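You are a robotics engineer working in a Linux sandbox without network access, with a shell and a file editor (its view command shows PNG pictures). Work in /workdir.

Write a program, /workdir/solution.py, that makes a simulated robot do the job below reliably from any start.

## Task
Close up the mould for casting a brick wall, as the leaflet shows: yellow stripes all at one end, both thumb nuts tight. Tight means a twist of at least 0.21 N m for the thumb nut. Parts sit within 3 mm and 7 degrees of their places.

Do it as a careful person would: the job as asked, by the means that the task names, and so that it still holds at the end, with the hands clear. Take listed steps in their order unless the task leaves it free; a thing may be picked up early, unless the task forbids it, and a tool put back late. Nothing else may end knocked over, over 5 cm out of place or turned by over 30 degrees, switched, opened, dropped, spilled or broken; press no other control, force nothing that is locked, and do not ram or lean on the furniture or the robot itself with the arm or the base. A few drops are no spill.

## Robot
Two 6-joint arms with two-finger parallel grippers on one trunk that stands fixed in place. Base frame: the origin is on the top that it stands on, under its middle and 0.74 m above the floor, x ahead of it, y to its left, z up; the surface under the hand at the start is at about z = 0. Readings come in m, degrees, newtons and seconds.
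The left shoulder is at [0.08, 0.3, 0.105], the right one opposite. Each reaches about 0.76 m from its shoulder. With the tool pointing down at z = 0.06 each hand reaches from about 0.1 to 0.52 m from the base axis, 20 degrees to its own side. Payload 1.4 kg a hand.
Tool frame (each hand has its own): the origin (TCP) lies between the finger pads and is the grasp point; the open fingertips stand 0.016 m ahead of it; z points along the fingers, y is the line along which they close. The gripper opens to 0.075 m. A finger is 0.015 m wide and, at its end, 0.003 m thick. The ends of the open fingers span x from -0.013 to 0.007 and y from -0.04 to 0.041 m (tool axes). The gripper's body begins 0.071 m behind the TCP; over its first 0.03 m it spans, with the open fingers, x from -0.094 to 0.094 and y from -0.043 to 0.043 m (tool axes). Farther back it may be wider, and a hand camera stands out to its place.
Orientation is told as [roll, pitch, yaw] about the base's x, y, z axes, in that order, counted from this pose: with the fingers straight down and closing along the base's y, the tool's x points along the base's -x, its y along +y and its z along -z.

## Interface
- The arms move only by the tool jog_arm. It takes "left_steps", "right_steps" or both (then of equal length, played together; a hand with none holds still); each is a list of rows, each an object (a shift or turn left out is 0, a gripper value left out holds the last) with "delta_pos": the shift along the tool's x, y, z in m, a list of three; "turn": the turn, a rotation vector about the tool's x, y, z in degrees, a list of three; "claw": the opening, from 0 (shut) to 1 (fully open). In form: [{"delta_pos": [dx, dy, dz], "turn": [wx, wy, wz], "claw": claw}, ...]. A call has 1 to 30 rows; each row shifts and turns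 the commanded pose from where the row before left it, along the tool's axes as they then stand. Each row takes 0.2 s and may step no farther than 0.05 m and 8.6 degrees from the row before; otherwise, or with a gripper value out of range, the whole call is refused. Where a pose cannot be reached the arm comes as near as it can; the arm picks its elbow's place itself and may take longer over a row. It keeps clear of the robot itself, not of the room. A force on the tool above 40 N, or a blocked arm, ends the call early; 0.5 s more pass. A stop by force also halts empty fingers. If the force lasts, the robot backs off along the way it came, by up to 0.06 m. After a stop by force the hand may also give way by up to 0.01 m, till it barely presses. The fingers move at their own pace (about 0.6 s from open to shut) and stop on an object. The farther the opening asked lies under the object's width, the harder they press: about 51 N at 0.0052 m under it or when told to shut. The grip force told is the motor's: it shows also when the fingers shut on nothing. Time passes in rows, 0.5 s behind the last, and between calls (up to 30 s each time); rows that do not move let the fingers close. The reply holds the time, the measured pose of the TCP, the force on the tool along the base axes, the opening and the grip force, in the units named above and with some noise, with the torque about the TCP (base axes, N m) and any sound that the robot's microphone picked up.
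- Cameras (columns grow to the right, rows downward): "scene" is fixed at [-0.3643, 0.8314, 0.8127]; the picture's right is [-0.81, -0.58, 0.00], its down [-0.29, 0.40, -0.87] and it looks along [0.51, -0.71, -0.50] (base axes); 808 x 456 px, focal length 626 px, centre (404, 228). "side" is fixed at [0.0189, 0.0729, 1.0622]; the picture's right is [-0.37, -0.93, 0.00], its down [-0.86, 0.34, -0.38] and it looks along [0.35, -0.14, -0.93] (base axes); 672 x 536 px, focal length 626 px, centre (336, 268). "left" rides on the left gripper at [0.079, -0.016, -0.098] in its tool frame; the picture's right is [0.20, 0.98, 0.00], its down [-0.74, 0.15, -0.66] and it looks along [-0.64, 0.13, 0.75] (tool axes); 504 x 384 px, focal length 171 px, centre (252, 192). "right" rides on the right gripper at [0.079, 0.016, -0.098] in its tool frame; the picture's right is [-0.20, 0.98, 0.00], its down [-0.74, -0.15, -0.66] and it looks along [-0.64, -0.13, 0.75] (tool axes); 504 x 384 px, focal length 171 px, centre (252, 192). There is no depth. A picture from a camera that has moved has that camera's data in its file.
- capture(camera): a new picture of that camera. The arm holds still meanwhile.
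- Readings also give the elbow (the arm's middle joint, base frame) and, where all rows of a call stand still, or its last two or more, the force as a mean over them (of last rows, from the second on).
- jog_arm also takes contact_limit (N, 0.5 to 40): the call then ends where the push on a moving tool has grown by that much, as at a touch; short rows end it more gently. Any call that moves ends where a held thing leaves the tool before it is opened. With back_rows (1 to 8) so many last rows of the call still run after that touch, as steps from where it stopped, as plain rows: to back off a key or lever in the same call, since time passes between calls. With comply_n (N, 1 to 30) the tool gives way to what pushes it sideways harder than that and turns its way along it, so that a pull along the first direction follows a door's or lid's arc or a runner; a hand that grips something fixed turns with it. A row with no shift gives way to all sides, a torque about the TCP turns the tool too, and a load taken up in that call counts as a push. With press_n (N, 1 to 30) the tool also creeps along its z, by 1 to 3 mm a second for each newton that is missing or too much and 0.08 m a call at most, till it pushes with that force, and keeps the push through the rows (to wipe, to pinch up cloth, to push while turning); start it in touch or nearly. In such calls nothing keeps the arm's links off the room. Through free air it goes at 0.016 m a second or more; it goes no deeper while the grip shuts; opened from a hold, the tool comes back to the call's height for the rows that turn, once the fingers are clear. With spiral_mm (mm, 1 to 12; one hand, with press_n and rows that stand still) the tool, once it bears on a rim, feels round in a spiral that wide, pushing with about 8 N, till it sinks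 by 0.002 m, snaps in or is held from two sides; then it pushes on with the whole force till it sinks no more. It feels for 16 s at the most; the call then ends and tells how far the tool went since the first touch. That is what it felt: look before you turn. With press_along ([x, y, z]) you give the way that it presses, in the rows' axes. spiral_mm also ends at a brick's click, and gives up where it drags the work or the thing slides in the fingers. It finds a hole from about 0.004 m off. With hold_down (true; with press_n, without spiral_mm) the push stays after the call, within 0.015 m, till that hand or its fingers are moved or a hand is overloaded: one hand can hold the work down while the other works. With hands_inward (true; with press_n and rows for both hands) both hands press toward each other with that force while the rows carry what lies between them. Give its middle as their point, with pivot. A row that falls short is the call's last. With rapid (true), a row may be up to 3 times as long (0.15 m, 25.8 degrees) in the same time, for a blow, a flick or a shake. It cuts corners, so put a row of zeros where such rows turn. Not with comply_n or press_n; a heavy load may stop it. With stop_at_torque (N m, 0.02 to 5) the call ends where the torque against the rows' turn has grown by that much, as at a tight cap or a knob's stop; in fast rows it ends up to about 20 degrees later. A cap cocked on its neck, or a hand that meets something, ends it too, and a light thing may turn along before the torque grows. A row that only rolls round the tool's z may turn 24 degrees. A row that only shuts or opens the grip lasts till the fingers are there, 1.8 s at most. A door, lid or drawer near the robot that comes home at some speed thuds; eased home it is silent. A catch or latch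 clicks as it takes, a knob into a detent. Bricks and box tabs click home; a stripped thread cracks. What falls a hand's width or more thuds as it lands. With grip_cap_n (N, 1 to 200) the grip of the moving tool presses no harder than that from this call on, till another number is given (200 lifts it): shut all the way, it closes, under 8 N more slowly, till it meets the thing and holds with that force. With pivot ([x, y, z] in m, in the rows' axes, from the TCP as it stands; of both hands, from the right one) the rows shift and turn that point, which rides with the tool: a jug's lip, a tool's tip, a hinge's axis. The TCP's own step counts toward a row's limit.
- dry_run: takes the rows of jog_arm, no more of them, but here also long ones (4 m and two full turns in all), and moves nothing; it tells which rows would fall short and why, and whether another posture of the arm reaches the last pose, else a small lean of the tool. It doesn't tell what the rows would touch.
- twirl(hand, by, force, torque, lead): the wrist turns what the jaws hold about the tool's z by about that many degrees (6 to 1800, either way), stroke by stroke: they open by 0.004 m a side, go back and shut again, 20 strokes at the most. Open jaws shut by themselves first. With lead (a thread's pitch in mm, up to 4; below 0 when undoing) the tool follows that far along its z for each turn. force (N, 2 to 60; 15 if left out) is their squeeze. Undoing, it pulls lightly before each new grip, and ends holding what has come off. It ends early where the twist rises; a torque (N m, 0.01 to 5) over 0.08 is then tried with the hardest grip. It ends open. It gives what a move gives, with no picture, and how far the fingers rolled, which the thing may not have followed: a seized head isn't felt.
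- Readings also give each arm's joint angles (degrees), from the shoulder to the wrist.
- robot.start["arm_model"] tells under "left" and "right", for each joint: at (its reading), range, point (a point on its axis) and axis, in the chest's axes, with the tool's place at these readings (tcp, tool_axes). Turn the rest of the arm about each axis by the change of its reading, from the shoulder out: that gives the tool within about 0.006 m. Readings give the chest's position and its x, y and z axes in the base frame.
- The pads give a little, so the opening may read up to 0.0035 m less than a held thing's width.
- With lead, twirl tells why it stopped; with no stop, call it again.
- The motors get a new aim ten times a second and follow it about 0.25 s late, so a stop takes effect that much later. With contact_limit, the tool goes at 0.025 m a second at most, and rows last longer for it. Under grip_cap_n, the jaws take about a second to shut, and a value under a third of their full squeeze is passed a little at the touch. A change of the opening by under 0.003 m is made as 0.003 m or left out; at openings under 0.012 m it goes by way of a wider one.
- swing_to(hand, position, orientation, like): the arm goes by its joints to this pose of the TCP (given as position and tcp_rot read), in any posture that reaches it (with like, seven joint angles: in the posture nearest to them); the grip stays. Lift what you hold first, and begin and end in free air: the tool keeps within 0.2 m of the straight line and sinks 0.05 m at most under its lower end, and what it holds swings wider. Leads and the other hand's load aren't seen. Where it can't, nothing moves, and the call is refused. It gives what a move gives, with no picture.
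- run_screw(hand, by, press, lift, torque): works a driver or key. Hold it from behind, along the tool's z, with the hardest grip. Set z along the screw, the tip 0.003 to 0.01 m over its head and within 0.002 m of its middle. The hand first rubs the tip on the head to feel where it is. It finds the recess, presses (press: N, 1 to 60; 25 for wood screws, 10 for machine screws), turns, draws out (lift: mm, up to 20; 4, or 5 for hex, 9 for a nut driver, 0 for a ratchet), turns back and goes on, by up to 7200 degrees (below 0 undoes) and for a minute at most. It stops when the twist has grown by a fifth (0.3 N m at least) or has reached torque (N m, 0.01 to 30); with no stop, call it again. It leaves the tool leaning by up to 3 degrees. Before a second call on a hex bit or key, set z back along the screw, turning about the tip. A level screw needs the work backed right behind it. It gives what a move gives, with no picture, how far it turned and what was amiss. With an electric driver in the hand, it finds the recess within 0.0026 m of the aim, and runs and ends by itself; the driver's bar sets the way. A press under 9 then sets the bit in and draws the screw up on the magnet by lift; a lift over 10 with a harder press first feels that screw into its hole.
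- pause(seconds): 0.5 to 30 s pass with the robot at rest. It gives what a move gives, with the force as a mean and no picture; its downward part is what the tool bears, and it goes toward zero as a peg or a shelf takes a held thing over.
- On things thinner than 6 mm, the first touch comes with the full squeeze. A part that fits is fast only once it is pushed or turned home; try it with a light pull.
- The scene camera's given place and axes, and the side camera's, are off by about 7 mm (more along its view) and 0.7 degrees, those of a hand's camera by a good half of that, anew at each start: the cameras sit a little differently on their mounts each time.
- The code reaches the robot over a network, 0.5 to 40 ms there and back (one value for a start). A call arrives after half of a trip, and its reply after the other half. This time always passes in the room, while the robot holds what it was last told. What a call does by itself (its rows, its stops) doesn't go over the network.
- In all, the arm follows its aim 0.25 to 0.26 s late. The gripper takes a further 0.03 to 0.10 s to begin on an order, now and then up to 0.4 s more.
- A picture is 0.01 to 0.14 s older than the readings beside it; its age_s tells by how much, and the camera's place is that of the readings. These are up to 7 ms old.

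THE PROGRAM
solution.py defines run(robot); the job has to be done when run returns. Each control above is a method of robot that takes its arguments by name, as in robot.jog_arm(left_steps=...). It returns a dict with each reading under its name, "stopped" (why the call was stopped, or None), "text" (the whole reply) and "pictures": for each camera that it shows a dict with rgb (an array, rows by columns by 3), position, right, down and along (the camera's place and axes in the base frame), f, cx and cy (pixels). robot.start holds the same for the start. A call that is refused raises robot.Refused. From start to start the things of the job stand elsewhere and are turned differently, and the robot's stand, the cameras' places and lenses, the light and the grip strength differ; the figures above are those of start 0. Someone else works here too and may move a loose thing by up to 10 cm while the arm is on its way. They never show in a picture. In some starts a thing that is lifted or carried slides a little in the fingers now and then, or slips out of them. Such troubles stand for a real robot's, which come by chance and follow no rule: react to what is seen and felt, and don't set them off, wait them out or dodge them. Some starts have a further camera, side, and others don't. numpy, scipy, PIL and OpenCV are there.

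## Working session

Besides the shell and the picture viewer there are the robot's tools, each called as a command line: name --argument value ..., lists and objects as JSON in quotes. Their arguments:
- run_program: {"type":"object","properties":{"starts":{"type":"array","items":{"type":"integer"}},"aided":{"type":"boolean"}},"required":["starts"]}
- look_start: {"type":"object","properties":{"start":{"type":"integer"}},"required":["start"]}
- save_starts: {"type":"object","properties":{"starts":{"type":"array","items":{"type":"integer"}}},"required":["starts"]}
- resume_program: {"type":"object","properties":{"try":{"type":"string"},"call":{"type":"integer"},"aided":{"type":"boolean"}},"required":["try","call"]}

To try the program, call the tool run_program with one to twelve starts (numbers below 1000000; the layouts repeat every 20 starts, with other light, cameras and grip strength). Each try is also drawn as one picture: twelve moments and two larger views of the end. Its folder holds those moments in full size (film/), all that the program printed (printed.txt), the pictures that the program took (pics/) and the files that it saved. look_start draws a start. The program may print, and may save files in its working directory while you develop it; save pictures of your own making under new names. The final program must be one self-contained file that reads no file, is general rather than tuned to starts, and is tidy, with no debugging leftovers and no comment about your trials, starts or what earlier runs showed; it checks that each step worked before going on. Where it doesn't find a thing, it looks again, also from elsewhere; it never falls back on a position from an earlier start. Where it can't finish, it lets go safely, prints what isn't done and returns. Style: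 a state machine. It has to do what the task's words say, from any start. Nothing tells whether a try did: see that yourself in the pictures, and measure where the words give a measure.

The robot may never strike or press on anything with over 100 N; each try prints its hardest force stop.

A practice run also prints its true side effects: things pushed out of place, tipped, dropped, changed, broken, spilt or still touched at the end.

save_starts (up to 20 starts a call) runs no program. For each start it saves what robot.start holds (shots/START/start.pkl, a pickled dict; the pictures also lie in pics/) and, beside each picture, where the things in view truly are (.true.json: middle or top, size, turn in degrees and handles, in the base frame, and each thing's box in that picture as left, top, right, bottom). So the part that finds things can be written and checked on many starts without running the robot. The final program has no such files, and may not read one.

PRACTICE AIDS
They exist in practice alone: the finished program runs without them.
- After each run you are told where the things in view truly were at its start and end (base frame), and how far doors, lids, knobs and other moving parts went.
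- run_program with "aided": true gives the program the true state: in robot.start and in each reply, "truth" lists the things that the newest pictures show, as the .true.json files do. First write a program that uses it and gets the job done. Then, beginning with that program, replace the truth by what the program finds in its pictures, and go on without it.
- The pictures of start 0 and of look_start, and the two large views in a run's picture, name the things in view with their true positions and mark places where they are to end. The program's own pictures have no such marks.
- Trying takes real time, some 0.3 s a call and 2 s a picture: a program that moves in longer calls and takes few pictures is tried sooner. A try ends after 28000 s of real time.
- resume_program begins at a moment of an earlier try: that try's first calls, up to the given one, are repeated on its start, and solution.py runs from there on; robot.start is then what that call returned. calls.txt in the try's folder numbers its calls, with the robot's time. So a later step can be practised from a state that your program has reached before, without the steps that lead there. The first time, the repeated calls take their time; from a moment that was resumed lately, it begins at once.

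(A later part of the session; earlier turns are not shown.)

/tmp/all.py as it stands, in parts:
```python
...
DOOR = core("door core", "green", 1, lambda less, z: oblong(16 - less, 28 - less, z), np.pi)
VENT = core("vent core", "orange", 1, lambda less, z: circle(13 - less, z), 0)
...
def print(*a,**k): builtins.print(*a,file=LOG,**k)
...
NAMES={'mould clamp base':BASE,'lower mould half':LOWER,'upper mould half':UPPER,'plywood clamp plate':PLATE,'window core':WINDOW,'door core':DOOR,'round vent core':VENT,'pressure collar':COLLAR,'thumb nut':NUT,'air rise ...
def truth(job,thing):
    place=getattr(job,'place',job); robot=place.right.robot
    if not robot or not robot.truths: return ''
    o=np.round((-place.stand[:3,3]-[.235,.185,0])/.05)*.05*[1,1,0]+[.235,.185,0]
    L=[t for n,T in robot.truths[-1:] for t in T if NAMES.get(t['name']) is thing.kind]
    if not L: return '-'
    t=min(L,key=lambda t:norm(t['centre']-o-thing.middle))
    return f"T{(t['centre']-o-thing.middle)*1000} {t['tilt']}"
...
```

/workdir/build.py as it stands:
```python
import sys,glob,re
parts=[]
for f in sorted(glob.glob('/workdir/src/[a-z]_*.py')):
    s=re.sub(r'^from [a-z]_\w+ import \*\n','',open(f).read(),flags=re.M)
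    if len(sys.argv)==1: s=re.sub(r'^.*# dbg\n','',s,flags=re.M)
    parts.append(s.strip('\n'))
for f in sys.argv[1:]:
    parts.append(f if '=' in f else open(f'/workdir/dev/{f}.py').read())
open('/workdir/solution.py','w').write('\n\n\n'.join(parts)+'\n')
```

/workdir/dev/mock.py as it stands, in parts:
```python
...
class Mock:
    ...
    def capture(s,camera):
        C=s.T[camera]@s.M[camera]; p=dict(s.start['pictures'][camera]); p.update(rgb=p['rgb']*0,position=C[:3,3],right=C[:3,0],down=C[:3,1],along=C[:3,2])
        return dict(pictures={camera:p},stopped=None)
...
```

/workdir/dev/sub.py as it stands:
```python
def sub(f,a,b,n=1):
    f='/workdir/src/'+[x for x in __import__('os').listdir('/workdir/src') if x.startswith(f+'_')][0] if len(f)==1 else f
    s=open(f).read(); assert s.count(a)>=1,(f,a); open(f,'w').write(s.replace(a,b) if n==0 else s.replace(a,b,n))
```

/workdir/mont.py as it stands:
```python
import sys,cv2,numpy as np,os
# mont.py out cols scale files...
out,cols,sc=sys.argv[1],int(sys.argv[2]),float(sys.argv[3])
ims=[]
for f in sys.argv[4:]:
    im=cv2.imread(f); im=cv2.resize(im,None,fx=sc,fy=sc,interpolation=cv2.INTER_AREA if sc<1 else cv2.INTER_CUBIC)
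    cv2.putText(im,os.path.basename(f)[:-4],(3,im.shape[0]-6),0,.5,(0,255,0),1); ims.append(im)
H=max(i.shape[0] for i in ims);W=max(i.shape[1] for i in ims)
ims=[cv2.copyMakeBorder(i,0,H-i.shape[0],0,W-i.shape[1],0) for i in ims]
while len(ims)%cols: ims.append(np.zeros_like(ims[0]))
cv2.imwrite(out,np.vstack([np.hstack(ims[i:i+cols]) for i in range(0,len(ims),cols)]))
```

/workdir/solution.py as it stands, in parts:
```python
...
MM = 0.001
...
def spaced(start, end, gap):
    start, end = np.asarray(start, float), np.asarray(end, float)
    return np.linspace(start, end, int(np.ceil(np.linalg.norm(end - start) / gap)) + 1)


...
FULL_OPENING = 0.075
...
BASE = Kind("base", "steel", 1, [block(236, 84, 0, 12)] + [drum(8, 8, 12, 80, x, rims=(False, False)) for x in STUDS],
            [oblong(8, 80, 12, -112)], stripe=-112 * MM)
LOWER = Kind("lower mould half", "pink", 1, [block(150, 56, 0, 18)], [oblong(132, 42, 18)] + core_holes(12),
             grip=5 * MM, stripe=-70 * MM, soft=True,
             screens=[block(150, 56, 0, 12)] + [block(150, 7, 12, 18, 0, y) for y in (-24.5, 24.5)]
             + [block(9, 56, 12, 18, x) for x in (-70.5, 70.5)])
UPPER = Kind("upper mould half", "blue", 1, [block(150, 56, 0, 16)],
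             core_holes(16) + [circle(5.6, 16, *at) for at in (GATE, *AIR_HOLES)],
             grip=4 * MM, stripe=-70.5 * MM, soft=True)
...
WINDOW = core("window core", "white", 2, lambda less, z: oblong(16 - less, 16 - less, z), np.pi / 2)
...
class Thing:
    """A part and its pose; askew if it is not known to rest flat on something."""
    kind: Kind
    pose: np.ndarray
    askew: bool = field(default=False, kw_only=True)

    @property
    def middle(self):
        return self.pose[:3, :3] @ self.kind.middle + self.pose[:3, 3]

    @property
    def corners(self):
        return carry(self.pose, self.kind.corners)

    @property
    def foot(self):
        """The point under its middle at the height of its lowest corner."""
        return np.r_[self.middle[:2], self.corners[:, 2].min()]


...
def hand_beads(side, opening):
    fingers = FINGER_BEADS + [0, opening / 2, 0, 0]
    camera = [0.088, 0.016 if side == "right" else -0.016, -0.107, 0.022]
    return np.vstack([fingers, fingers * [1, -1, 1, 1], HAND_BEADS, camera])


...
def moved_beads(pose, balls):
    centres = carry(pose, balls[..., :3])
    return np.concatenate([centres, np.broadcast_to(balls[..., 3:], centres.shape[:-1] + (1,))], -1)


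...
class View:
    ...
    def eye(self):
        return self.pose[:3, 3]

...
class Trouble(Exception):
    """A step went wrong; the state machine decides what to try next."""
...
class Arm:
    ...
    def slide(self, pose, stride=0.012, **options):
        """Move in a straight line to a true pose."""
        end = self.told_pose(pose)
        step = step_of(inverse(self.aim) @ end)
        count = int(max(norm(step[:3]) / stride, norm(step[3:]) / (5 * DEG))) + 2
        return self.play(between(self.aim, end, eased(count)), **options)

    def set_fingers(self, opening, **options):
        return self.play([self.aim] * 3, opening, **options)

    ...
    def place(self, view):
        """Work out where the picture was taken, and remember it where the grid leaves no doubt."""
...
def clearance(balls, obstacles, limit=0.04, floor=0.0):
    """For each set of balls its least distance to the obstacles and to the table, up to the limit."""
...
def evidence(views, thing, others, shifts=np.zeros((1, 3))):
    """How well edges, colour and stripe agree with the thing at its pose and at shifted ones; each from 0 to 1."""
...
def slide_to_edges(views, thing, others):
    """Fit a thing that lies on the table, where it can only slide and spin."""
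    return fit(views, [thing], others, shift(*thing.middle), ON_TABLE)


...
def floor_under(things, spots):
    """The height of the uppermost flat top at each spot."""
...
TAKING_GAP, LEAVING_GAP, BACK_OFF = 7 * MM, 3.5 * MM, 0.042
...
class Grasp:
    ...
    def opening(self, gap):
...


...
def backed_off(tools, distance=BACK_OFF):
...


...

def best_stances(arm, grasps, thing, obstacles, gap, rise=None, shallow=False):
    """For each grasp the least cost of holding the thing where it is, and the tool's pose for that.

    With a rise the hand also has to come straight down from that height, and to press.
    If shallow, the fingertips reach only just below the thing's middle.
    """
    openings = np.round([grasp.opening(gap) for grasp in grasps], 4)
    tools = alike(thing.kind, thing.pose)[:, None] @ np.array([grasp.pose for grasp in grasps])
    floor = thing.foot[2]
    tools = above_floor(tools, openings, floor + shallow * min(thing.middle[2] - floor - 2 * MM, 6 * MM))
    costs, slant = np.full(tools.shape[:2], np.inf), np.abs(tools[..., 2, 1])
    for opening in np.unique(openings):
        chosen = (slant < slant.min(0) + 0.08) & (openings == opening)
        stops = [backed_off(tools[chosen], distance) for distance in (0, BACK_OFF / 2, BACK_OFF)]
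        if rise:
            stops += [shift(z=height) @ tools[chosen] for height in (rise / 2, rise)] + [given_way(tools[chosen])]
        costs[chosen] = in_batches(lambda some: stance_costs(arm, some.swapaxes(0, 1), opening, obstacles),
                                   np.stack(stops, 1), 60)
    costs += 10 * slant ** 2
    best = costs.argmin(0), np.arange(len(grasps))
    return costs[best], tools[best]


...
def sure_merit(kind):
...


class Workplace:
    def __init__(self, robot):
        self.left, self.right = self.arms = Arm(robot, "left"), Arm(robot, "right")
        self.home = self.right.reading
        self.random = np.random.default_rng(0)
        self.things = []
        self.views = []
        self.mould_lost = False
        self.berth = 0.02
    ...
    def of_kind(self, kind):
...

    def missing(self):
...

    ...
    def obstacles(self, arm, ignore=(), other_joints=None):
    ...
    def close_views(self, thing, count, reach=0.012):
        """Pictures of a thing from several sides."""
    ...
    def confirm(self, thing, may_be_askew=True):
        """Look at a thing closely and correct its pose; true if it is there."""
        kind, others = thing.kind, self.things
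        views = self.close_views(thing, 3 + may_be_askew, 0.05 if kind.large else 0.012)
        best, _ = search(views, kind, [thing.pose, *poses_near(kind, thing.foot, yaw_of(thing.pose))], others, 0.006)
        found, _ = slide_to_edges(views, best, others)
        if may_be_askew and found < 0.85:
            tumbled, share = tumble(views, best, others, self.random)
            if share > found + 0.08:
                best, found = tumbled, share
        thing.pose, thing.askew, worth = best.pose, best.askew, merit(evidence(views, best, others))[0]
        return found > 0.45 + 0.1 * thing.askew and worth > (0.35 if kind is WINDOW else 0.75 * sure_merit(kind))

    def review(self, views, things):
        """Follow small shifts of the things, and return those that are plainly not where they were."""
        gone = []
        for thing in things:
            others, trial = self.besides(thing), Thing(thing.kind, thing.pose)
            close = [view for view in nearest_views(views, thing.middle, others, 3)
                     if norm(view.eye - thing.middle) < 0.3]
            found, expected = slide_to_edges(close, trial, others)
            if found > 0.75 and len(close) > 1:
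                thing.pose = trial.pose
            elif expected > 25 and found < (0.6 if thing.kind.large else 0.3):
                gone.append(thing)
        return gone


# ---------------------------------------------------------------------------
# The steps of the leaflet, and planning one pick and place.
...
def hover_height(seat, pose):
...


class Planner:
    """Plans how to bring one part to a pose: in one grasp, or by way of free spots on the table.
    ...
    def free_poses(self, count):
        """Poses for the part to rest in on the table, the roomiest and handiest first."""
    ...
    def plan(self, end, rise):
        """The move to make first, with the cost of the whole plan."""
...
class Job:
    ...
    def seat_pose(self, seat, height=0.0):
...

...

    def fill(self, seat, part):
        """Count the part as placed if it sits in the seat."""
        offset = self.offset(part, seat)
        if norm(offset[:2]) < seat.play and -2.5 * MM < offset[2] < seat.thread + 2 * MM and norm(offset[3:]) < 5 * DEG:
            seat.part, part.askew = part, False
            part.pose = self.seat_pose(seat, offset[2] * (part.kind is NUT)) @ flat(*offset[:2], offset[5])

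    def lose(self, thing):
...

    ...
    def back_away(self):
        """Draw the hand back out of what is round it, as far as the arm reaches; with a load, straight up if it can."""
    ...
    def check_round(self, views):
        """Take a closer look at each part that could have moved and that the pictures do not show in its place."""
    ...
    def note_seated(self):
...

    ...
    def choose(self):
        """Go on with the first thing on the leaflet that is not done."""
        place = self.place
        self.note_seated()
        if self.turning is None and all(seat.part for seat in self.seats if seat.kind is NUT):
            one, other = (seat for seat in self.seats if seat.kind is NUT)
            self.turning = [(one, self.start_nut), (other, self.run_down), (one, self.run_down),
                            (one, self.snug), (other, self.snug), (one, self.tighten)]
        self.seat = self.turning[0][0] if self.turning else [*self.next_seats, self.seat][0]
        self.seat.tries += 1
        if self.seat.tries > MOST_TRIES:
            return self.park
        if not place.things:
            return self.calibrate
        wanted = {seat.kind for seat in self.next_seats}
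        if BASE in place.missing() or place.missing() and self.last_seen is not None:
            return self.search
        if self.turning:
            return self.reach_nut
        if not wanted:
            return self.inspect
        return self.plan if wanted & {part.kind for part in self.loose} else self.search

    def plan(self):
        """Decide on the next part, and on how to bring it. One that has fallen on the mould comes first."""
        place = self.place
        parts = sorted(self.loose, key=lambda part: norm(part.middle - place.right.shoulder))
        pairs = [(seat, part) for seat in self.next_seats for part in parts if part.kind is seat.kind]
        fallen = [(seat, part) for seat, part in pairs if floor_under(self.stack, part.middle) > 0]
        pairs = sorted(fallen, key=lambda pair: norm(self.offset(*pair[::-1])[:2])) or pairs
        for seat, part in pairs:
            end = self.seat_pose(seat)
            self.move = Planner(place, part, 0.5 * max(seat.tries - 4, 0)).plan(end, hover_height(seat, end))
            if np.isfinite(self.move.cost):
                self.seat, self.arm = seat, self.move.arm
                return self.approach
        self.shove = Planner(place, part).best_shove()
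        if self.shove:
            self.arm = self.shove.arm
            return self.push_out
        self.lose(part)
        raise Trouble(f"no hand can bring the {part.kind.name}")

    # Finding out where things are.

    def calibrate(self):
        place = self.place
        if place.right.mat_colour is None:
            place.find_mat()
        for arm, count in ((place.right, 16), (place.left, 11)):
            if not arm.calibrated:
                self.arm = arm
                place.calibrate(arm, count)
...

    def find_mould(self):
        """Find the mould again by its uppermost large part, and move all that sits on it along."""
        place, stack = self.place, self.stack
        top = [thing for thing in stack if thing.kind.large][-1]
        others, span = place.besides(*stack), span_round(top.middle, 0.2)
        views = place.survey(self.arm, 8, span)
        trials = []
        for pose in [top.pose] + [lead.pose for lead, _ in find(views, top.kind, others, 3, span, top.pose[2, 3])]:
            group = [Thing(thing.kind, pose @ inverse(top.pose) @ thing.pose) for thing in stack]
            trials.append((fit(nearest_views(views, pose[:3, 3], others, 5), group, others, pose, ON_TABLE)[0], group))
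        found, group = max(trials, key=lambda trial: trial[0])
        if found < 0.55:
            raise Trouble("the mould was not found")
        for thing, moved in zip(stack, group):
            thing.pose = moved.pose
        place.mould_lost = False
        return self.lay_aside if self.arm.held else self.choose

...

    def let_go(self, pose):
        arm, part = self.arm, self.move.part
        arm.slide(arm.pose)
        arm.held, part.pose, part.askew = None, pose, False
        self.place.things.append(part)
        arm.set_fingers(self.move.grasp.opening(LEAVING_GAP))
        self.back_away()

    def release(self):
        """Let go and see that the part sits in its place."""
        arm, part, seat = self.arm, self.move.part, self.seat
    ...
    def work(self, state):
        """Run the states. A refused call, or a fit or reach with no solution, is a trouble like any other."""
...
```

```bash
cd /workdir && python3 - <<'E'
exec(open('/workdir/dev/sub.py').read())
sub('g','''def best_stances(''','''def widest_opening(arm, grasp, obstacles):
    """How far the fingers can open from a grasp and draw back, without coming nearer to anything than they must."""
    tools = backed_off(arm.pose, np.array([[0], [0.5], [1]]) * BACK_OFF)
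    openings = np.array([grasp.opening(gap) for gap in spaced(LEAVING_GAP, 10 * MM, 1.5 * MM)])
    balls = np.array([moved_beads(tools, hand_beads(arm.side, opening)) for opening in openings])
    rooms = clearance(balls[..., None, :], obstacles, 6 * MM)
    return openings[np.logical_and.accumulate((rooms > rooms[0] - MM).all((1, 2)))][-1]


def best_stances(''')
sub('j','''    def let_go(self, pose):
        arm, part = self.arm, self.move.part
        arm.slide(arm.pose)
        arm.held, part.pose, part.askew = None, pose, False
        self.place.things.append(part)
        arm.set_fingers(self.move.grasp.opening(LEAVING_GAP))
        self.back_away()
''','''    def let_go(self, pose):
        """Open the fingers wide, so that neither drags the part along, and draw back."""
        arm, part = self.arm, self.move.part
        arm.slide(arm.pose)
        arm.held, part.pose, part.askew = None, pose, False
        arm.set_fingers(widest_opening(arm, self.move.grasp, self.place.obstacles(arm)))
        print("  opened", round((arm.width - self.move.grasp.width) * 500, 1))  # dbg
        self.place.things.append(part)
        self.back_away()
''')
sub('j','''        if BASE in place.missing() or place.missing() and self.last_seen is not None:
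            return self.search
        if self.turning:
            return self.reach_nut
        if not wanted:
            return self.inspect
        return self.plan if wanted & {part.kind for part in self.loose} else self.search
''','''        if BASE in place.missing() or place.missing() and self.last_seen is not None:
            return self.search
        if any(part.kind is UPPER and self.lies_on_mould(part) for part in self.loose):
            return self.uncover
        if self.turning:
            return self.reach_nut
        if not wanted:
            return self.inspect
        if not wanted & {part.kind for part in self.loose}:
            return self.search
        return self.check_cores if UPPER in wanted else self.plan
''')
sub('j','''if floor_under(self.stack, part.middle) > 0]''','''if self.lies_on_mould(part)]''')
sub('j','''            self.move = Planner(place, part, 0.5 * max(seat.tries - 4, 0)).plan(end, hover_height(seat, end))''','''            self.move = Planner(place, part, seat.whim).plan(end, hover_height(seat, end))''')
sub('i','''    @property
    def plugged(self):''','''    @property
    def whim(self):
        """How much other grasps should be preferred, after the usual ones have failed."""
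        return 0.5 * max(self.tries - 4, 0)

    @property
    def plugged(self):''')
sub('j','''    def fill(self, seat, part):''','''    def lies_on_mould(self, part):
        return floor_under(self.stack, part.middle) > 0

    def fill(self, seat, part):''')
sub('j','''    # Finding out where things are.
''','''    def uncover(self):
        """Plan to take off an upper half that lies amiss on the mould, since it may have upset the cores."""
        planner = Planner(self.place, self.place.of_kind(UPPER)[0], self.seat.whim)
        for spot in planner.free_poses(4):
            self.move = move = planner.plan(spot, 0)
            print("== uncover", move.arm.side, round(move.cost, 1), spot[:3, 3] * 1000)  # dbg
            if np.isfinite(move.cost):
                self.arm, move.spot = move.arm, spot if move.spot is None else move.spot
                return self.approach
        self.lose(planner.part)
        raise Trouble("no hand can take the upper mould half off")

    # Finding out where things are.
''')
sub('j','''    def find_mould(self):''','''    def check_cores(self):
        """See from several sides that each core stands in its hole, before the upper half hides them."""
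        self.check_round(self.place.close_views(self.place.of_kind(LOWER)[0], 3, 0.05))
        self.note_seated()
        return self.plan if self.seat in self.next_seats and self.place.of_kind(UPPER) else self.choose

    def find_mould(self):''')
sub('h','''            found, expected = slide_to_edges(close, trial, others)
            if found > 0.75 and len(close) > 1:
                thing.pose = trial.pose
            elif expected > 25 and found < (0.6 if thing.kind.large else 0.3):
                print("  gone", thing.kind.name, round(found, 2), round(expected), truth(self, thing))  # dbg
                gone.append(thing)
''','''            found, expected = slide_to_edges(close, trial, others)
            off_colour = len(views) > 1 and evidence(close, trial, others)[1, 0] < 0.05
            if len(views) > 1 and len(close): print("  review", thing.kind.name, len(close), "%.2f %d" % (found, expected), *["%.2f" % a for a in evidence(close, trial, others)[:2, 0]])  # dbg
            if expected > 25 and (off_colour or found < (0.6 if thing.kind.large else 0.3)):
                print("  gone", thing.kind.name, round(found, 2), round(expected), truth(self, thing))  # dbg
                gone.append(thing)
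            elif found > 0.75 and len(close) > 1:
                thing.pose = trial.pose
''')
sub('h','''        return found > 0.45 + 0.1 * thing.askew and worth > (0.35 if kind is WINDOW else 0.75 * sure_merit(kind))''','''        return found > 0.45 + 0.1 * thing.askew and worth > least_merit(thing)''')
sub('h','''class Workplace:''','''def least_merit(thing):
    """What a thing has to score from close by; the white cores show faintly, above all on the white table."""
    if thing.kind is WINDOW:
        return 0.35 if thing.foot[2] < 8 * MM else 0.46
    return 0.75 * sure_merit(thing.kind)


class Workplace:''')
E
cat > dev/t341.py <<'E'
def START(job):
    for arm in job.place.arms:
        arm.reply=job.robot.start; arm.aim=arm.reading; arm.claw=min(arm.width/FULL_OPENING,1); arm.correction=np.eye(4)
    arm,part,seat=job.arm,job.move.part,job.seat
    arm.held=None; part.pose=job.seat_pose(seat); job.place.things.append(part); job.lose(part); seat.tries+=1
    job.work(job.recover)
E
python3 build.py wrap 'RESUME=("055_start341",204)' t341 && python3 -c "import ast;ast.parse(open('solution.py').read())"; cat dev/lg.sh
```

```text
#!/bin/bash
# usage: lg.sh run [grep pattern]
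for d in /workdir/runs/$1*; do echo "## $(basename $d)"; grep -v '^\[[0-9]* [0-9]*s\]\|^    \|^  File' $d/log.txt | sed 's/  */ /g; s/\[ /[/g; s/\b0\.0\b/0/g' | grep -E "${2:-.}" | cut -c1-${W:-170}; done
```

resume_program --try "054_start341" --call 198 --aided true

```text
start 341: the program ran to its end; ended at 1585 s after 702 calls; force stops 0; side effects: none; picture: runs/056_start341/film.png
truly, at the start (base frame, m): mould clamp base middle [0.308, -0.109, 0.04], turned -85.0 degrees; lower mould half middle [0.264, 0.063, 0.009], turned 177.0 degrees; window core middle [0.124, -0.094, 0.013], turned -8.0 degrees; door core middle [0.089, 0.099, 0.013], turned 150.0 degrees; window core middle [0.271, 0.216, 0.013], turned -81.0 degrees; round vent core middle [0.308, 0.144, 0.013], turned -50.0 degrees; upper mould half middle [0.457, 0.1, 0.008], turned -68.0 degrees; plywood clamp plate middle [0.43, -0.125, 0.015], turned -90.0 degrees; pressure collar middle [0.205, -0.066, 0.005], turned 132.0 degrees; pressure collar middle [0.138, -0.216, 0.005], turned 129.0 degrees; pouring cup middle [0.495, -0.036, 0.018], turned 127.0 degrees; air riser middle [0.475, -0.363, 0.019], turned 119.0 degrees; air riser middle [0.368, -0.338, 0.019], turned 135.0 degrees; thumb nut middle [0.31, -0.275, 0.008], turned 89.0 degrees; thumb nut middle [0.293, -0.417, 0.008], turned -100.0 degrees; slate roof middle [0.43, 0.335, 0.026], turned -90.0 degrees
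truly, at the end (base frame, m): mould clamp base middle [0.308, -0.109, 0.04], turned -85.0 degrees; lower mould half middle [0.308, -0.109, 0.018], turned -85.0 degrees; window core middle [0.309, -0.072, 0.026], turned -85.0 degrees; door core middle [0.305, -0.101, 0.026], turned -85.0 degrees; window core middle [0.314, -0.128, 0.026], turned -175.0 degrees; round vent core middle [0.318, -0.151, 0.027], turned -147.0 degrees; upper mould half middle [0.308, -0.108, 0.035], turned -85.0 degrees; plywood clamp plate middle [0.307, -0.109, 0.048], turned -85.0 degrees; pressure collar middle [0.317, -0.204, 0.058], turned 58.0 degrees; pressure collar middle [0.3, -0.013, 0.058], turned 84.0 degrees; pouring cup middle [0.303, -0.051, 0.061], turned 145.0 degrees; air riser middle [0.327, -0.168, 0.063], turned 123.0 degrees; air riser middle [0.299, -0.17, 0.063], turned 148.0 degrees; thumb nut middle [0.3, -0.013, 0.07], turned 115.0 degrees; thumb nut middle [0.317, -0.204, 0.07], turned 152.0 degrees; grooved timber post middle [0.26, 0.325, 0.041], turned -90.0 degrees
```

```bash
cd /workdir && W=150 dev/lg.sh 056 '==|Trouble|review|gone|confirm|searched|opened|released|END|EXC|text' | head -150
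```

```text
## 056_start341
 confirm 208 upper mould half [68.6 -289.4 34.9] 0.41 0.31 -> 0.41 0.31 False 0 T[88.4 6.4 -11.9] 28
 review clamp plate 3 0.82 544 0.55 0.57
 review pouring cup 2 0.78 32 0.79 1.00
 review collar 1 0.87 56 0.75 1.00
 review collar 3 0.96 251 0.82 1.00
 review window core 3 0.54 97 0.54 0.90
 review vent core 3 0.29 50 0.06 0.00
 gone vent core 0.29 51 T[-15.5 -67.2 -7.4] 90
 review window core 3 0.27 87 -0.01 0.00
 gone window core 0.27 88 T[-21.5 42.1 6.6] 95
 review door core 3 0.33 106 0.14 0.00
 gone door core 0.33 106 T[-152.5 333.0 -13.4] 0
 confirm 226 vent core [81.2 -330.2 21.5] 0.51 0.39 -> 0.69 0.50 True 117 T[-12.2 -72.8 -2.5] 90
 confirm 234 window core [83.8 -316.3 21.9] 0.48 0.21 -> 0.48 0.21 False 90 T[-25.8 45.3 11.1] 95
 confirm 242 door core [73.7 -291.8 20.1] 0.35 0.18 -> 0.50 0.26 True 111 T[-156.7 338.8 -7.1] 0
 confirm 250 upper mould half [156.6 -282.7 22.4] 0.37 0.71 -> 0.96 1.42 True 27 T[0.4 -0.3 0.6] 28
 confirm 258 vent core [68.7 -403.2 18.4] 0.75 0.88 -> 0.75 0.88 False 90 T[0.3 0.2 0.6] 90
 confirm 266 window core [58.3 -271.5 32.6] 0.42 0.51 -> 0.81 0.81 True 95 T[-0.3 0.5 0.4] 95
 searched [-46.2 -413.4 193.8 -173.4] ['door core']
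 review clamp plate 2 0.99 313 0.86 0.76
 review pouring cup 2 0.83 71 0.83 1.00
 review thumb nut 3 0.99 334 0.87 0.67
 review air riser 2 0.88 146 0.68 1.00
 review air riser 1 0.73 87 0.62 0.91
 review collar 3 0.93 174 0.76 0.98
 review collar 3 0.94 173 0.79 0.78
 review upper mould half 3 0.97 678 0.80 0.93
 review vent core 3 0.76 187 0.59 0.97
 review window core 3 0.85 171 0.67 0.75
 review window core 3 0.72 95 0.61 0.73
 searched [-166.2 -533.4 313.8 -53.4] ['door core']
 review clamp plate 2 0.97 290 0.86 0.95
 review pouring cup 1 0.82 48 0.86 1.00
 review thumb nut 3 0.95 197 0.84 0.63
 review thumb nut 1 0.97 98 0.86 1.00
 review air riser 3 0.77 97 0.62 0.97
 review air riser 2 0.73 69 0.64 1.00
 review collar 2 0.85 106 0.74 1.00
 review collar 3 0.90 170 0.77 0.86
 review upper mould half 1 0.90 174 0.84 0.83
 review vent core 3 0.77 128 0.55 0.93
 review window core 3 0.82 209 0.57 0.71
 review window core 1 0.82 43 0.64 1.00
 confirm 309 door core [-83.3 47.8 12.5] 0.83 0.98 -> 0.83 0.98 False 0 T[0.3 -0.8 0.5] 0
 searched [-280.0 -650.0 400.0 80.0] []
== window core right 22.8 lean 90 relay
 opened 9.9
 review collar 3 0.93 206 0.79 1.00
 review upper mould half 1 0.86 210 0.80 0.82
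 review door core 1 0.91 102 0.70 1.00
 review window core 3 0.75 159 0.62 0.93
 confirm 342 window core [-34.2 -173.8 8.0] 0.78 0.75 -> 0.78 0.75 False 90 T[0.2 -0.2 0] 90
 searched [-154.6 -292.9 85.4 -52.9] []
== vent core right 7.8 lean 45 relay
 opened 9.8
 review thumb nut 3 0.97 259 0.89 0.43
 review thumb nut 3 0.97 254 0.80 0.92
 review air riser 2 0.63 63 0.55 0.94
 review air riser 1 0.74 18 0.52 0.87
 review upper mould half 1 0.97 295 0.88 0.96
 confirm 374 vent core [22.1 -533.6 12.5] 0.91 1.02 -> 0.91 1.02 False 0 T[-0.1 -0.4 0.5] 0
 searched [-96.4 -650.0 143.6 -414.6] []
== vent core right 0.1 lean 0 
 opened 5.0
 400 released 0.86 [-0.6 0.1 0 0 -0 -0] T[-0 -1.1 0.6] 0
== window core right 8.6 lean 45 relay
 opened 10.1
 review collar 3 0.96 214 0.79 1.00
 review upper mould half 1 0.98 263 0.88 0.83
 review window core 1 0.74 63 0.62 1.00
 review vent core 1 0.92 52 0.82 1.00
 confirm 427 window core [-51.9 -138.7 12.5] 0.74 0.62 -> 0.74 0.62 False 0 T[-0.1 -0.3 0.5] 0
 searched [-168.8 -258.8 71.2 -18.8] []
== window core right 0.4 lean 0 
 opened 3.5
 451 released 0.66 [0.3 0.2 0 -0 0 -0] T[-0.1 -0 0.6] 0
== door core left 3.9 lean 30 
 opened 3.5
 474 released 0.58 [0.2 0 -0 0 0 0] T[-0.3 -0.5 0.6] 0
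 review pouring cup 1 0.81 53 0.75 1.00
 review thumb nut 1 0.93 91 0.74 0.86
 review collar 1 0.91 77 0.80 1.00
 review collar 1 0.92 50 0.78 0.89
 review upper mould half 3 0.95 714 0.86 0.88
 review window core 3 0.78 212 0.62 0.60
 review vent core 3 0.87 152 0.69 1.00
 review window core 3 0.75 198 0.60 0.59
 review door core 3 0.80 252 0.67 1.00
== upper mould half right 4.5 lean 15 
 opened 9.2
 502 released 0.97 [-1.1 -0 -0 -0 0 -0.1] T[-0.3 -0.6 0.1] 0
== clamp plate right 0.3 lean 8 
 opened 10.1
 527 released 0.98 [0.5 -1.0 -0 -0 0 -0.1] T[-0.1 -0.3 0.1] 0
== collar right 0.6 lean 8 
 opened 10.2
 550 released 0.75 [-0.9 0.3 -0 -0 -0 -0] T[0.6 -0.5 0.1] 0
== collar right 0.3 lean 8 
 opened 10.0
 572 released 0.78 [0.4 0.1 -0 -0 0 -0] T[-0 -0.7 0.1] 0
== thumb nut right 0.4 lean 8 
 opened 9.8
 590 released 0.92 [0.1 0.1 7.0 -0 -0 0] T[-0.1 -0.5 0.6] 0
== thumb nut right 0.3 lean 8 
 opened 9.8
 610 released 0.88 [0.1 -0.2 7.0 -0 -0 0] T[0.3 0 0.6] 0
== start_nut left 205 lean 8
== run_down right 230 lean 0
== run_down left 225 lean 8
== snug left 230 lean 8
== snug right 230 lean 0
== tighten left 230 lean 8
== air riser right 0.1 lean 8 
 opened 3.6
 858 released 0.91 [-0.5 0.1 0 -0 -0 0] T[0.4 -0.8 0.6] 0
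== air riser right 0.3 lean 8 
 opened 3.6
 878 released 0.85 [-0.1 -0.1 0 0 0 0] T[0.7 -0.8 0.6] 0
== pouring cup right 0.6 lean 22 
 opened 10.2
 899 released 0.82 [-0.6 0.3 0 -0 -0 -0] T[0.5 -0.2 -0.2] 0
 review air riser 3 0.92 187 0.78 0.89
 review air riser 3 0.95 140 0.76 0.75
 review pouring cup 3 0.90 154 0.82 0.73
END 906 calls 1584.7 s; real 1554 MB 377 cpu 165
```

```bash
cd /workdir && P=runs/054_start341/pics; python3 mont.py /tmp/m.png 4 0.9 $(ls $P/*.png | awk -F/ '{split($4,a,"_"); if (a[1]>=188 && a[1]<=222) print}' | tail -12)
```

```text
(no output)
```

View /tmp/m.png

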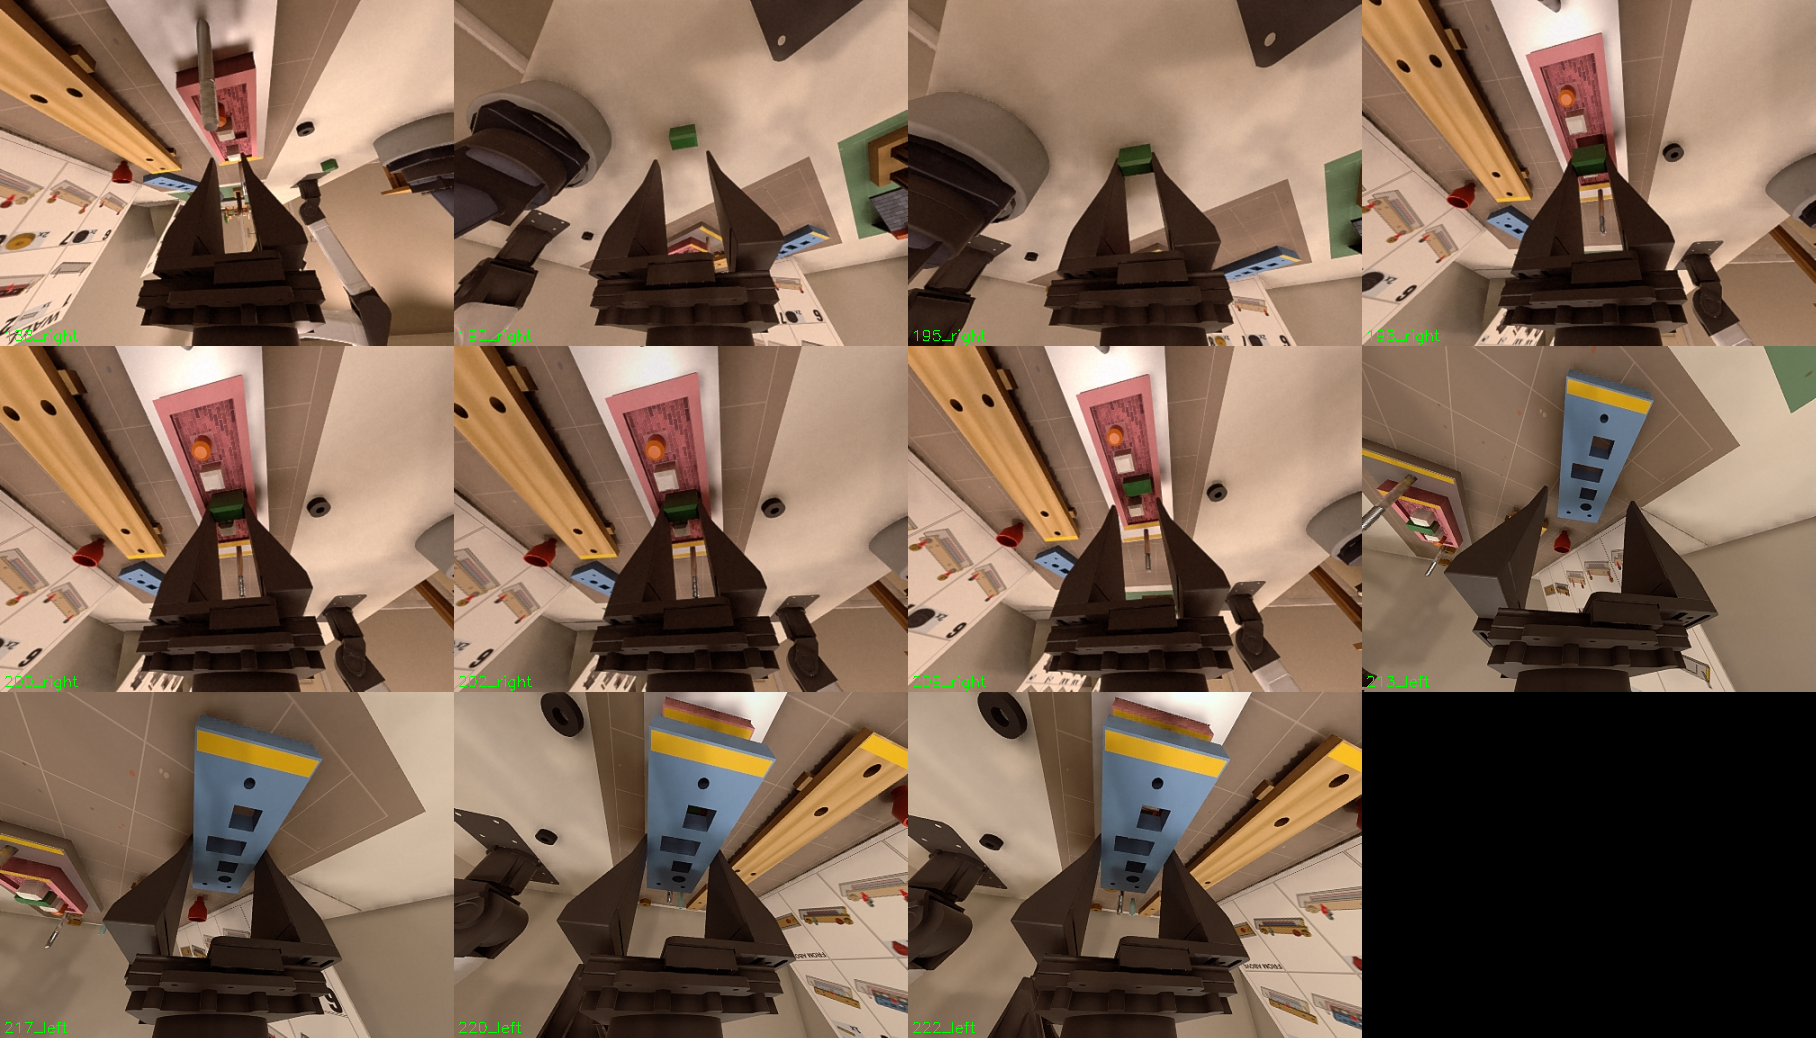

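```bash
cd /workdir && cat > dev/t341b.py <<'E'
def START(job):
    for arm in job.place.arms:
        arm.reply=job.robot.start; arm.aim=arm.reading; arm.claw=min(arm.width/FULL_OPENING,1); arm.correction=np.eye(4)
    arm=job.arm; arm.held=None; r=job.robot
    def show(tag):
        rep=r.capture(camera='left')
        cv2.imwrite(f'im/{tag}.png',rep['pictures']['left']['rgb'][...,::-1])
        print(tag,'pos',np.array(rep['left_position'])*1000,'rot',rep['left_tcp_rot'],'w',rep['left_grip_width'],'F',rep['left_force'],'T',rep['left_wrist_torque'],rep['left_gripper_force'])
        for t in rep['truth']:
            if t['name'] in NAMES and NAMES[t['name']] in (UPPER,LOWER,DOOR,VENT,WINDOW): print('     ',t['name'],np.array(t['centre'])*1000,t.get('yaw'),t.get('tilt'))
    show('a0')
    arm.slide(arm.pose); show('a1')
    arm.set_fingers(job.move.grasp.opening(LEAVING_GAP)); show('a2')
    start=arm.pose
    for k,d in enumerate((.004,.008,.014,.025,.042)):
        arm.slide(backed_off(start,d),.008); show(f'b{k}')
E
python3 build.py wrap 'RESUME=("055_start341",204)' t341b
```

```text
(no output)
```

resume_program --try "054_start341" --call 194 --aided true

```text
start 341: the program ran to its end; ended at 332 s after 1 calls; force stops 0; side effects: wm upper is still touched; picture: runs/057_start341/film.png
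truly, at the start (base frame, m): mould clamp base middle [0.308, -0.109, 0.04], turned -85.0 degrees; lower mould half middle [0.264, 0.063, 0.009], turned 177.0 degrees; window core middle [0.124, -0.094, 0.013], turned -8.0 degrees; door core middle [0.089, 0.099, 0.013], turned 150.0 degrees; window core middle [0.271, 0.216, 0.013], turned -81.0 degrees; round vent core middle [0.308, 0.144, 0.013], turned -50.0 degrees; upper mould half middle [0.457, 0.1, 0.008], turned -68.0 degrees; plywood clamp plate middle [0.43, -0.125, 0.015], turned -90.0 degrees; pressure collar middle [0.205, -0.066, 0.005], turned 132.0 degrees; pressure collar middle [0.138, -0.216, 0.005], turned 129.0 degrees; pouring cup middle [0.495, -0.036, 0.018], turned 127.0 degrees; air riser middle [0.475, -0.363, 0.019], turned 119.0 degrees; air riser middle [0.368, -0.338, 0.019], turned 135.0 degrees; thumb nut middle [0.31, -0.275, 0.008], turned 89.0 degrees; thumb nut middle [0.293, -0.417, 0.008], turned -100.0 degrees; slate roof middle [0.43, 0.335, 0.026], turned -90.0 degrees
truly, at the end (base frame, m): mould clamp base middle [0.308, -0.109, 0.04], turned -85.0 degrees; lower mould half middle [0.308, -0.109, 0.018], turned -85.0 degrees; window core middle [0.308, -0.073, 0.027], turned -85.0 degrees; door core middle [0.304, -0.101, 0.026], turned -85.0 degrees; window core middle [0.314, -0.128, 0.026], turned -85.0 degrees; round vent core middle [0.318, -0.151, 0.027], turned -117.0 degrees; upper mould half middle [0.308, -0.109, 0.035], turned -85.0 degrees; plywood clamp plate middle [0.43, -0.125, 0.015], turned -90.0 degrees; pressure collar middle [0.205, -0.066, 0.005], turned 132.0 degrees; pressure collar middle [0.138, -0.216, 0.005], turned 129.0 degrees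; pouring cup middle [0.495, -0.036, 0.018], turned 127.0 degrees; air riser middle [0.475, -0.363, 0.019], turned 119.0 degrees; air riser middle [0.368, -0.338, 0.019], turned 135.0 degrees; thumb nut middle [0.31, -0.275, 0.008], turned 89.0 degrees; thumb nut middle [0.293, -0.417, 0.008], turned -100.0 degrees; mould leaflet middle [0.639, -0.12, 0.133], turned -90.0 degrees
ep['left_tcp_rot'],'w',rep['left_grip_width'],'F',rep['left_force'],'T',rep['left_wrist_torque'],rep['left_gripper_force'])
                             ~~~^^^^^^^^^^^^^^^^^
KeyError: 'left_position'
```

```bash
cd /workdir && python3 - <<'E'
s=open('dev/t341b.py').read()
s=s.replace("""        print(tag,'pos',np.array(rep['left_position'])*1000,'rot',rep['left_tcp_rot'],'w',rep['left_grip_width'],'F',rep['left_force'],'T',rep['left_wrist_torque'],rep['left_gripper_force'])""",
"""        q=arm.reply; print(tag,'pos',np.array(q['left_position'])*1000,'rot',q['left_tcp_rot'],'w',q['left_grip_width'],'F',q['left_force'],'T',q['left_wrist_torque'],q['left_gripper_force'])""")
s=s.replace("for t in rep['truth']:","for t in rep.get('truth') or []:")
open('dev/t341b.py','w').write(s)
E
python3 build.py wrap 'RESUME=("055_start341",204)' t341b && tail -16 solution.py
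```

```text
    for arm in job.place.arms:
        arm.reply=job.robot.start; arm.aim=arm.reading; arm.claw=min(arm.width/FULL_OPENING,1); arm.correction=np.eye(4)
    arm=job.arm; arm.held=None; r=job.robot
    def show(tag):
        rep=r.capture(camera='left')
        cv2.imwrite(f'im/{tag}.png',rep['pictures']['left']['rgb'][...,::-1])
        q=arm.reply; print(tag,'pos',np.array(q['left_position'])*1000,'rot',q['left_tcp_rot'],'w',q['left_grip_width'],'F',q['left_force'],'T',q['left_wrist_torque'],q['left_gripper_force'])
        for t in rep.get('truth') or []:
            if t['name'] in NAMES and NAMES[t['name']] in (UPPER,LOWER,DOOR,VENT,WINDOW): print('     ',t['name'],np.array(t['centre'])*1000,t.get('yaw'),t.get('tilt'))
    show('a0')
    arm.slide(arm.pose); show('a1')
    arm.set_fingers(job.move.grasp.opening(LEAVING_GAP)); show('a2')
    start=arm.pose
    for k,d in enumerate((.004,.008,.014,.025,.042)):
        arm.slide(backed_off(start,d),.008); show(f'b{k}')
```

resume_program --try "054_start341" --call 194 --aided true

```text
start 341: the program ran to its end; ended at 341 s after 15 calls; force stops 0; side effects: none; picture: runs/058_start341/film.png
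truly, at the start (base frame, m): mould clamp base middle [0.308, -0.109, 0.04], turned -85.0 degrees; lower mould half middle [0.264, 0.063, 0.009], turned 177.0 degrees; window core middle [0.124, -0.094, 0.013], turned -8.0 degrees; door core middle [0.089, 0.099, 0.013], turned 150.0 degrees; window core middle [0.271, 0.216, 0.013], turned -81.0 degrees; round vent core middle [0.308, 0.144, 0.013], turned -50.0 degrees; upper mould half middle [0.457, 0.1, 0.008], turned -68.0 degrees; plywood clamp plate middle [0.43, -0.125, 0.015], turned -90.0 degrees; pressure collar middle [0.205, -0.066, 0.005], turned 132.0 degrees; pressure collar middle [0.138, -0.216, 0.005], turned 129.0 degrees; pouring cup middle [0.495, -0.036, 0.018], turned 127.0 degrees; air riser middle [0.475, -0.363, 0.019], turned 119.0 degrees; air riser middle [0.368, -0.338, 0.019], turned 135.0 degrees; thumb nut middle [0.31, -0.275, 0.008], turned 89.0 degrees; thumb nut middle [0.293, -0.417, 0.008], turned -100.0 degrees; slate roof middle [0.43, 0.335, 0.026], turned -90.0 degrees
truly, at the end (base frame, m): mould clamp base middle [0.308, -0.109, 0.04], turned -85.0 degrees; lower mould half middle [0.308, -0.109, 0.018], turned -85.0 degrees; window core middle [0.309, -0.073, 0.027], turned -85.0 degrees; door core middle [0.305, -0.101, 0.027], turned -85.0 degrees; window core middle [0.314, -0.128, 0.027], turned -85.0 degrees; upper mould half middle [0.309, -0.109, 0.035], turned -85.0 degrees; plywood clamp plate middle [0.43, -0.125, 0.015], turned -90.0 degrees; pressure collar middle [0.205, -0.066, 0.005], turned 132.0 degrees; pressure collar middle [0.138, -0.216, 0.005], turned 129.0 degrees; pouring cup middle [0.495, -0.036, 0.018], turned 127.0 degrees; air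 riser middle [0.475, -0.363, 0.019], turned 119.0 degrees; air riser middle [0.368, -0.338, 0.019], turned 135.0 degrees; thumb nut middle [0.31, -0.275, 0.008], turned 89.0 degrees; thumb nut middle [0.293, -0.417, 0.008], turned -100.0 degrees; mould leaflet middle [0.639, -0.12, 0.133], turned -90.0 degrees; grooved timber post middle [0.31, 0.277, 0.041], turned -90.0 degrees
```

```bash
cd /workdir && grep -v '^\[' runs/058_start341/log.txt | grep -E 'pos|upper|text|stop' | cut -c1-200; python3 mont.py /tmp/m.png 4 0.9 runs/058_start341/im/{a0,a1,a2,b0,b1,b2,b3,b4}.png
```

```text
a0 pos [ 305.0 -112.0   55.9] rot [0.8, -16.9, -83.0] w 0.0545 F [2.7, -2.3, 2.4] T [0.07, 0.13, 0.01] 15.4
      upper mould half [ 308.0 -109.0   35.0] -85.0 0
a1 pos [ 305.6 -113.1   56.6] rot [0.7, -17.2, -82.9] w 0.0551 F [0.6, -2.9, 2.5] T [-0.03, 0.11, -0.01] 10.4
      upper mould half [ 309.0 -109.0   35.0] -85.0 0
a2 pos [ 305.8 -112.1   54.2] rot [0.5, -17.1, -82.8] w 0.0626 F [0.7, -1.6, -0.3] T [0.04, 0.01, -0.02] 0.2
      upper mould half [ 309.0 -109.0   35.0] -85.0 0
b0 pos [ 306.8 -112.4   58.6] rot [0.6, -17.3, -82.9] w 0.0626 F [-1.3, 0.4, -0.8] T [-0.01, 0.03, 0.02] 0.0
      upper mould half [ 309.0 -109.0   35.0] -85.0 0
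b1 pos [ 305.1 -110.8   60.8] rot [0.6, -17.2, -82.9] w 0.0626 F [-0.7, 1.0, -0.1] T [-0.03, 0.0, -0.02] 0.0
      upper mould half [ 309.0 -109.0   35.0] -85.0 0
b2 pos [ 305.1 -109.7   69.6] rot [0.7, -16.9, -82.9] w 0.0626 F [1.7, -2.9, 1.0] T [0.02, 0.0, -0.01] 0.0
      upper mould half [ 309.0 -109.0   35.0] -85.0 0
b3 pos [ 306.7 -107.5   78.7] rot [0.7, -16.9, -82.9] w 0.0626 F [-0.7, 0.9, -0.5] T [-0.03, 0.0, -0.01] 0.1
      upper mould half [ 309.0 -109.0   35.0] -85.0 0
b4 pos [ 306.4 -105.7   96.2] rot [0.5, -17.3, -82.7] w 0.0626 F [0.1, -1.6, 0.4] T [-0.01, -0.05, 0.01] 0.0
      upper mould half [ 309.0 -109.0   35.0] -85.0 0
```

View /tmp/m.png

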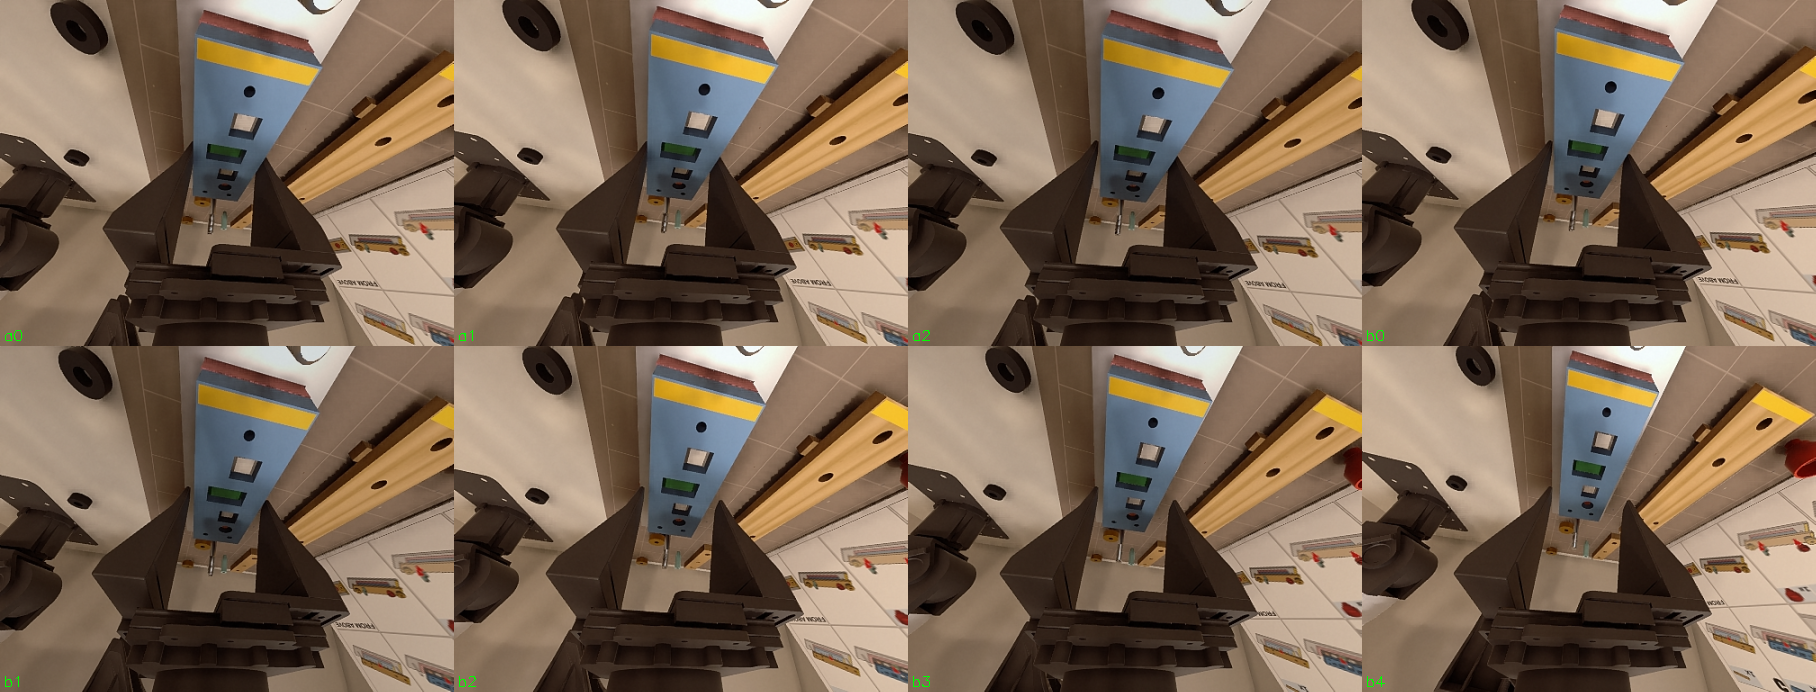

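```bash
cd /workdir && python3 - <<'E'
s=open('dev/t341b.py').read()
s=s.replace("""    arm.slide(arm.pose); show('a1')
    arm.set_fingers(job.move.grasp.opening(LEAVING_GAP)); show('a2')
""","")
open('dev/t341c.py','w').write(s)
E
python3 build.py wrap 'RESUME=("055_start341",204)' t341c
```

```text
(no output)
```

resume_program --try "054_start341" --call 196 --aided true

```text
start 341: the program ran to its end; ended at 339 s after 11 calls; force stops 0; side effects: wm upper is still touched; picture: runs/059_start341/film.png
truly, at the start (base frame, m): mould clamp base middle [0.308, -0.109, 0.04], turned -85.0 degrees; lower mould half middle [0.264, 0.063, 0.009], turned 177.0 degrees; window core middle [0.124, -0.094, 0.013], turned -8.0 degrees; door core middle [0.089, 0.099, 0.013], turned 150.0 degrees; window core middle [0.271, 0.216, 0.013], turned -81.0 degrees; round vent core middle [0.308, 0.144, 0.013], turned -50.0 degrees; upper mould half middle [0.457, 0.1, 0.008], turned -68.0 degrees; plywood clamp plate middle [0.43, -0.125, 0.015], turned -90.0 degrees; pressure collar middle [0.205, -0.066, 0.005], turned 132.0 degrees; pressure collar middle [0.138, -0.216, 0.005], turned 129.0 degrees; pouring cup middle [0.495, -0.036, 0.018], turned 127.0 degrees; air riser middle [0.475, -0.363, 0.019], turned 119.0 degrees; air riser middle [0.368, -0.338, 0.019], turned 135.0 degrees; thumb nut middle [0.31, -0.275, 0.008], turned 89.0 degrees; thumb nut middle [0.293, -0.417, 0.008], turned -100.0 degrees; slate roof middle [0.43, 0.335, 0.026], turned -90.0 degrees
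truly, at the end (base frame, m): mould clamp base middle [0.308, -0.109, 0.04], turned -85.0 degrees; lower mould half middle [0.308, -0.108, 0.018], turned -85.0 degrees; window core middle [0.293, -0.087, 0.033], turned 21.0 degrees; round vent core middle [0.304, -0.218, 0.019], turned 112.0 degrees; upper mould half middle [0.328, -0.123, 0.061], turned -72.0 degrees; plywood clamp plate middle [0.43, -0.125, 0.015], turned -90.0 degrees; pressure collar middle [0.205, -0.066, 0.005], turned 132.0 degrees; pressure collar middle [0.138, -0.216, 0.005], turned 129.0 degrees; pouring cup middle [0.495, -0.036, 0.018], turned 127.0 degrees; air riser middle [0.475, -0.363, 0.019], turned 119.0 degrees; air riser middle [0.368, -0.338, 0.019], turned 135.0 degrees; thumb nut middle [0.31, -0.275, 0.008], turned 89.0 degrees; thumb nut middle [0.293, -0.417, 0.008], turned -100.0 degrees; mould leaflet middle [0.639, -0.12, 0.133], turned -90.0 degrees; grooved timber post middle [0.31, 0.277, 0.041], turned -90.0 degrees; grooved timber post middle [0.26, 0.277, 0.041], turned -90.0 degrees
```

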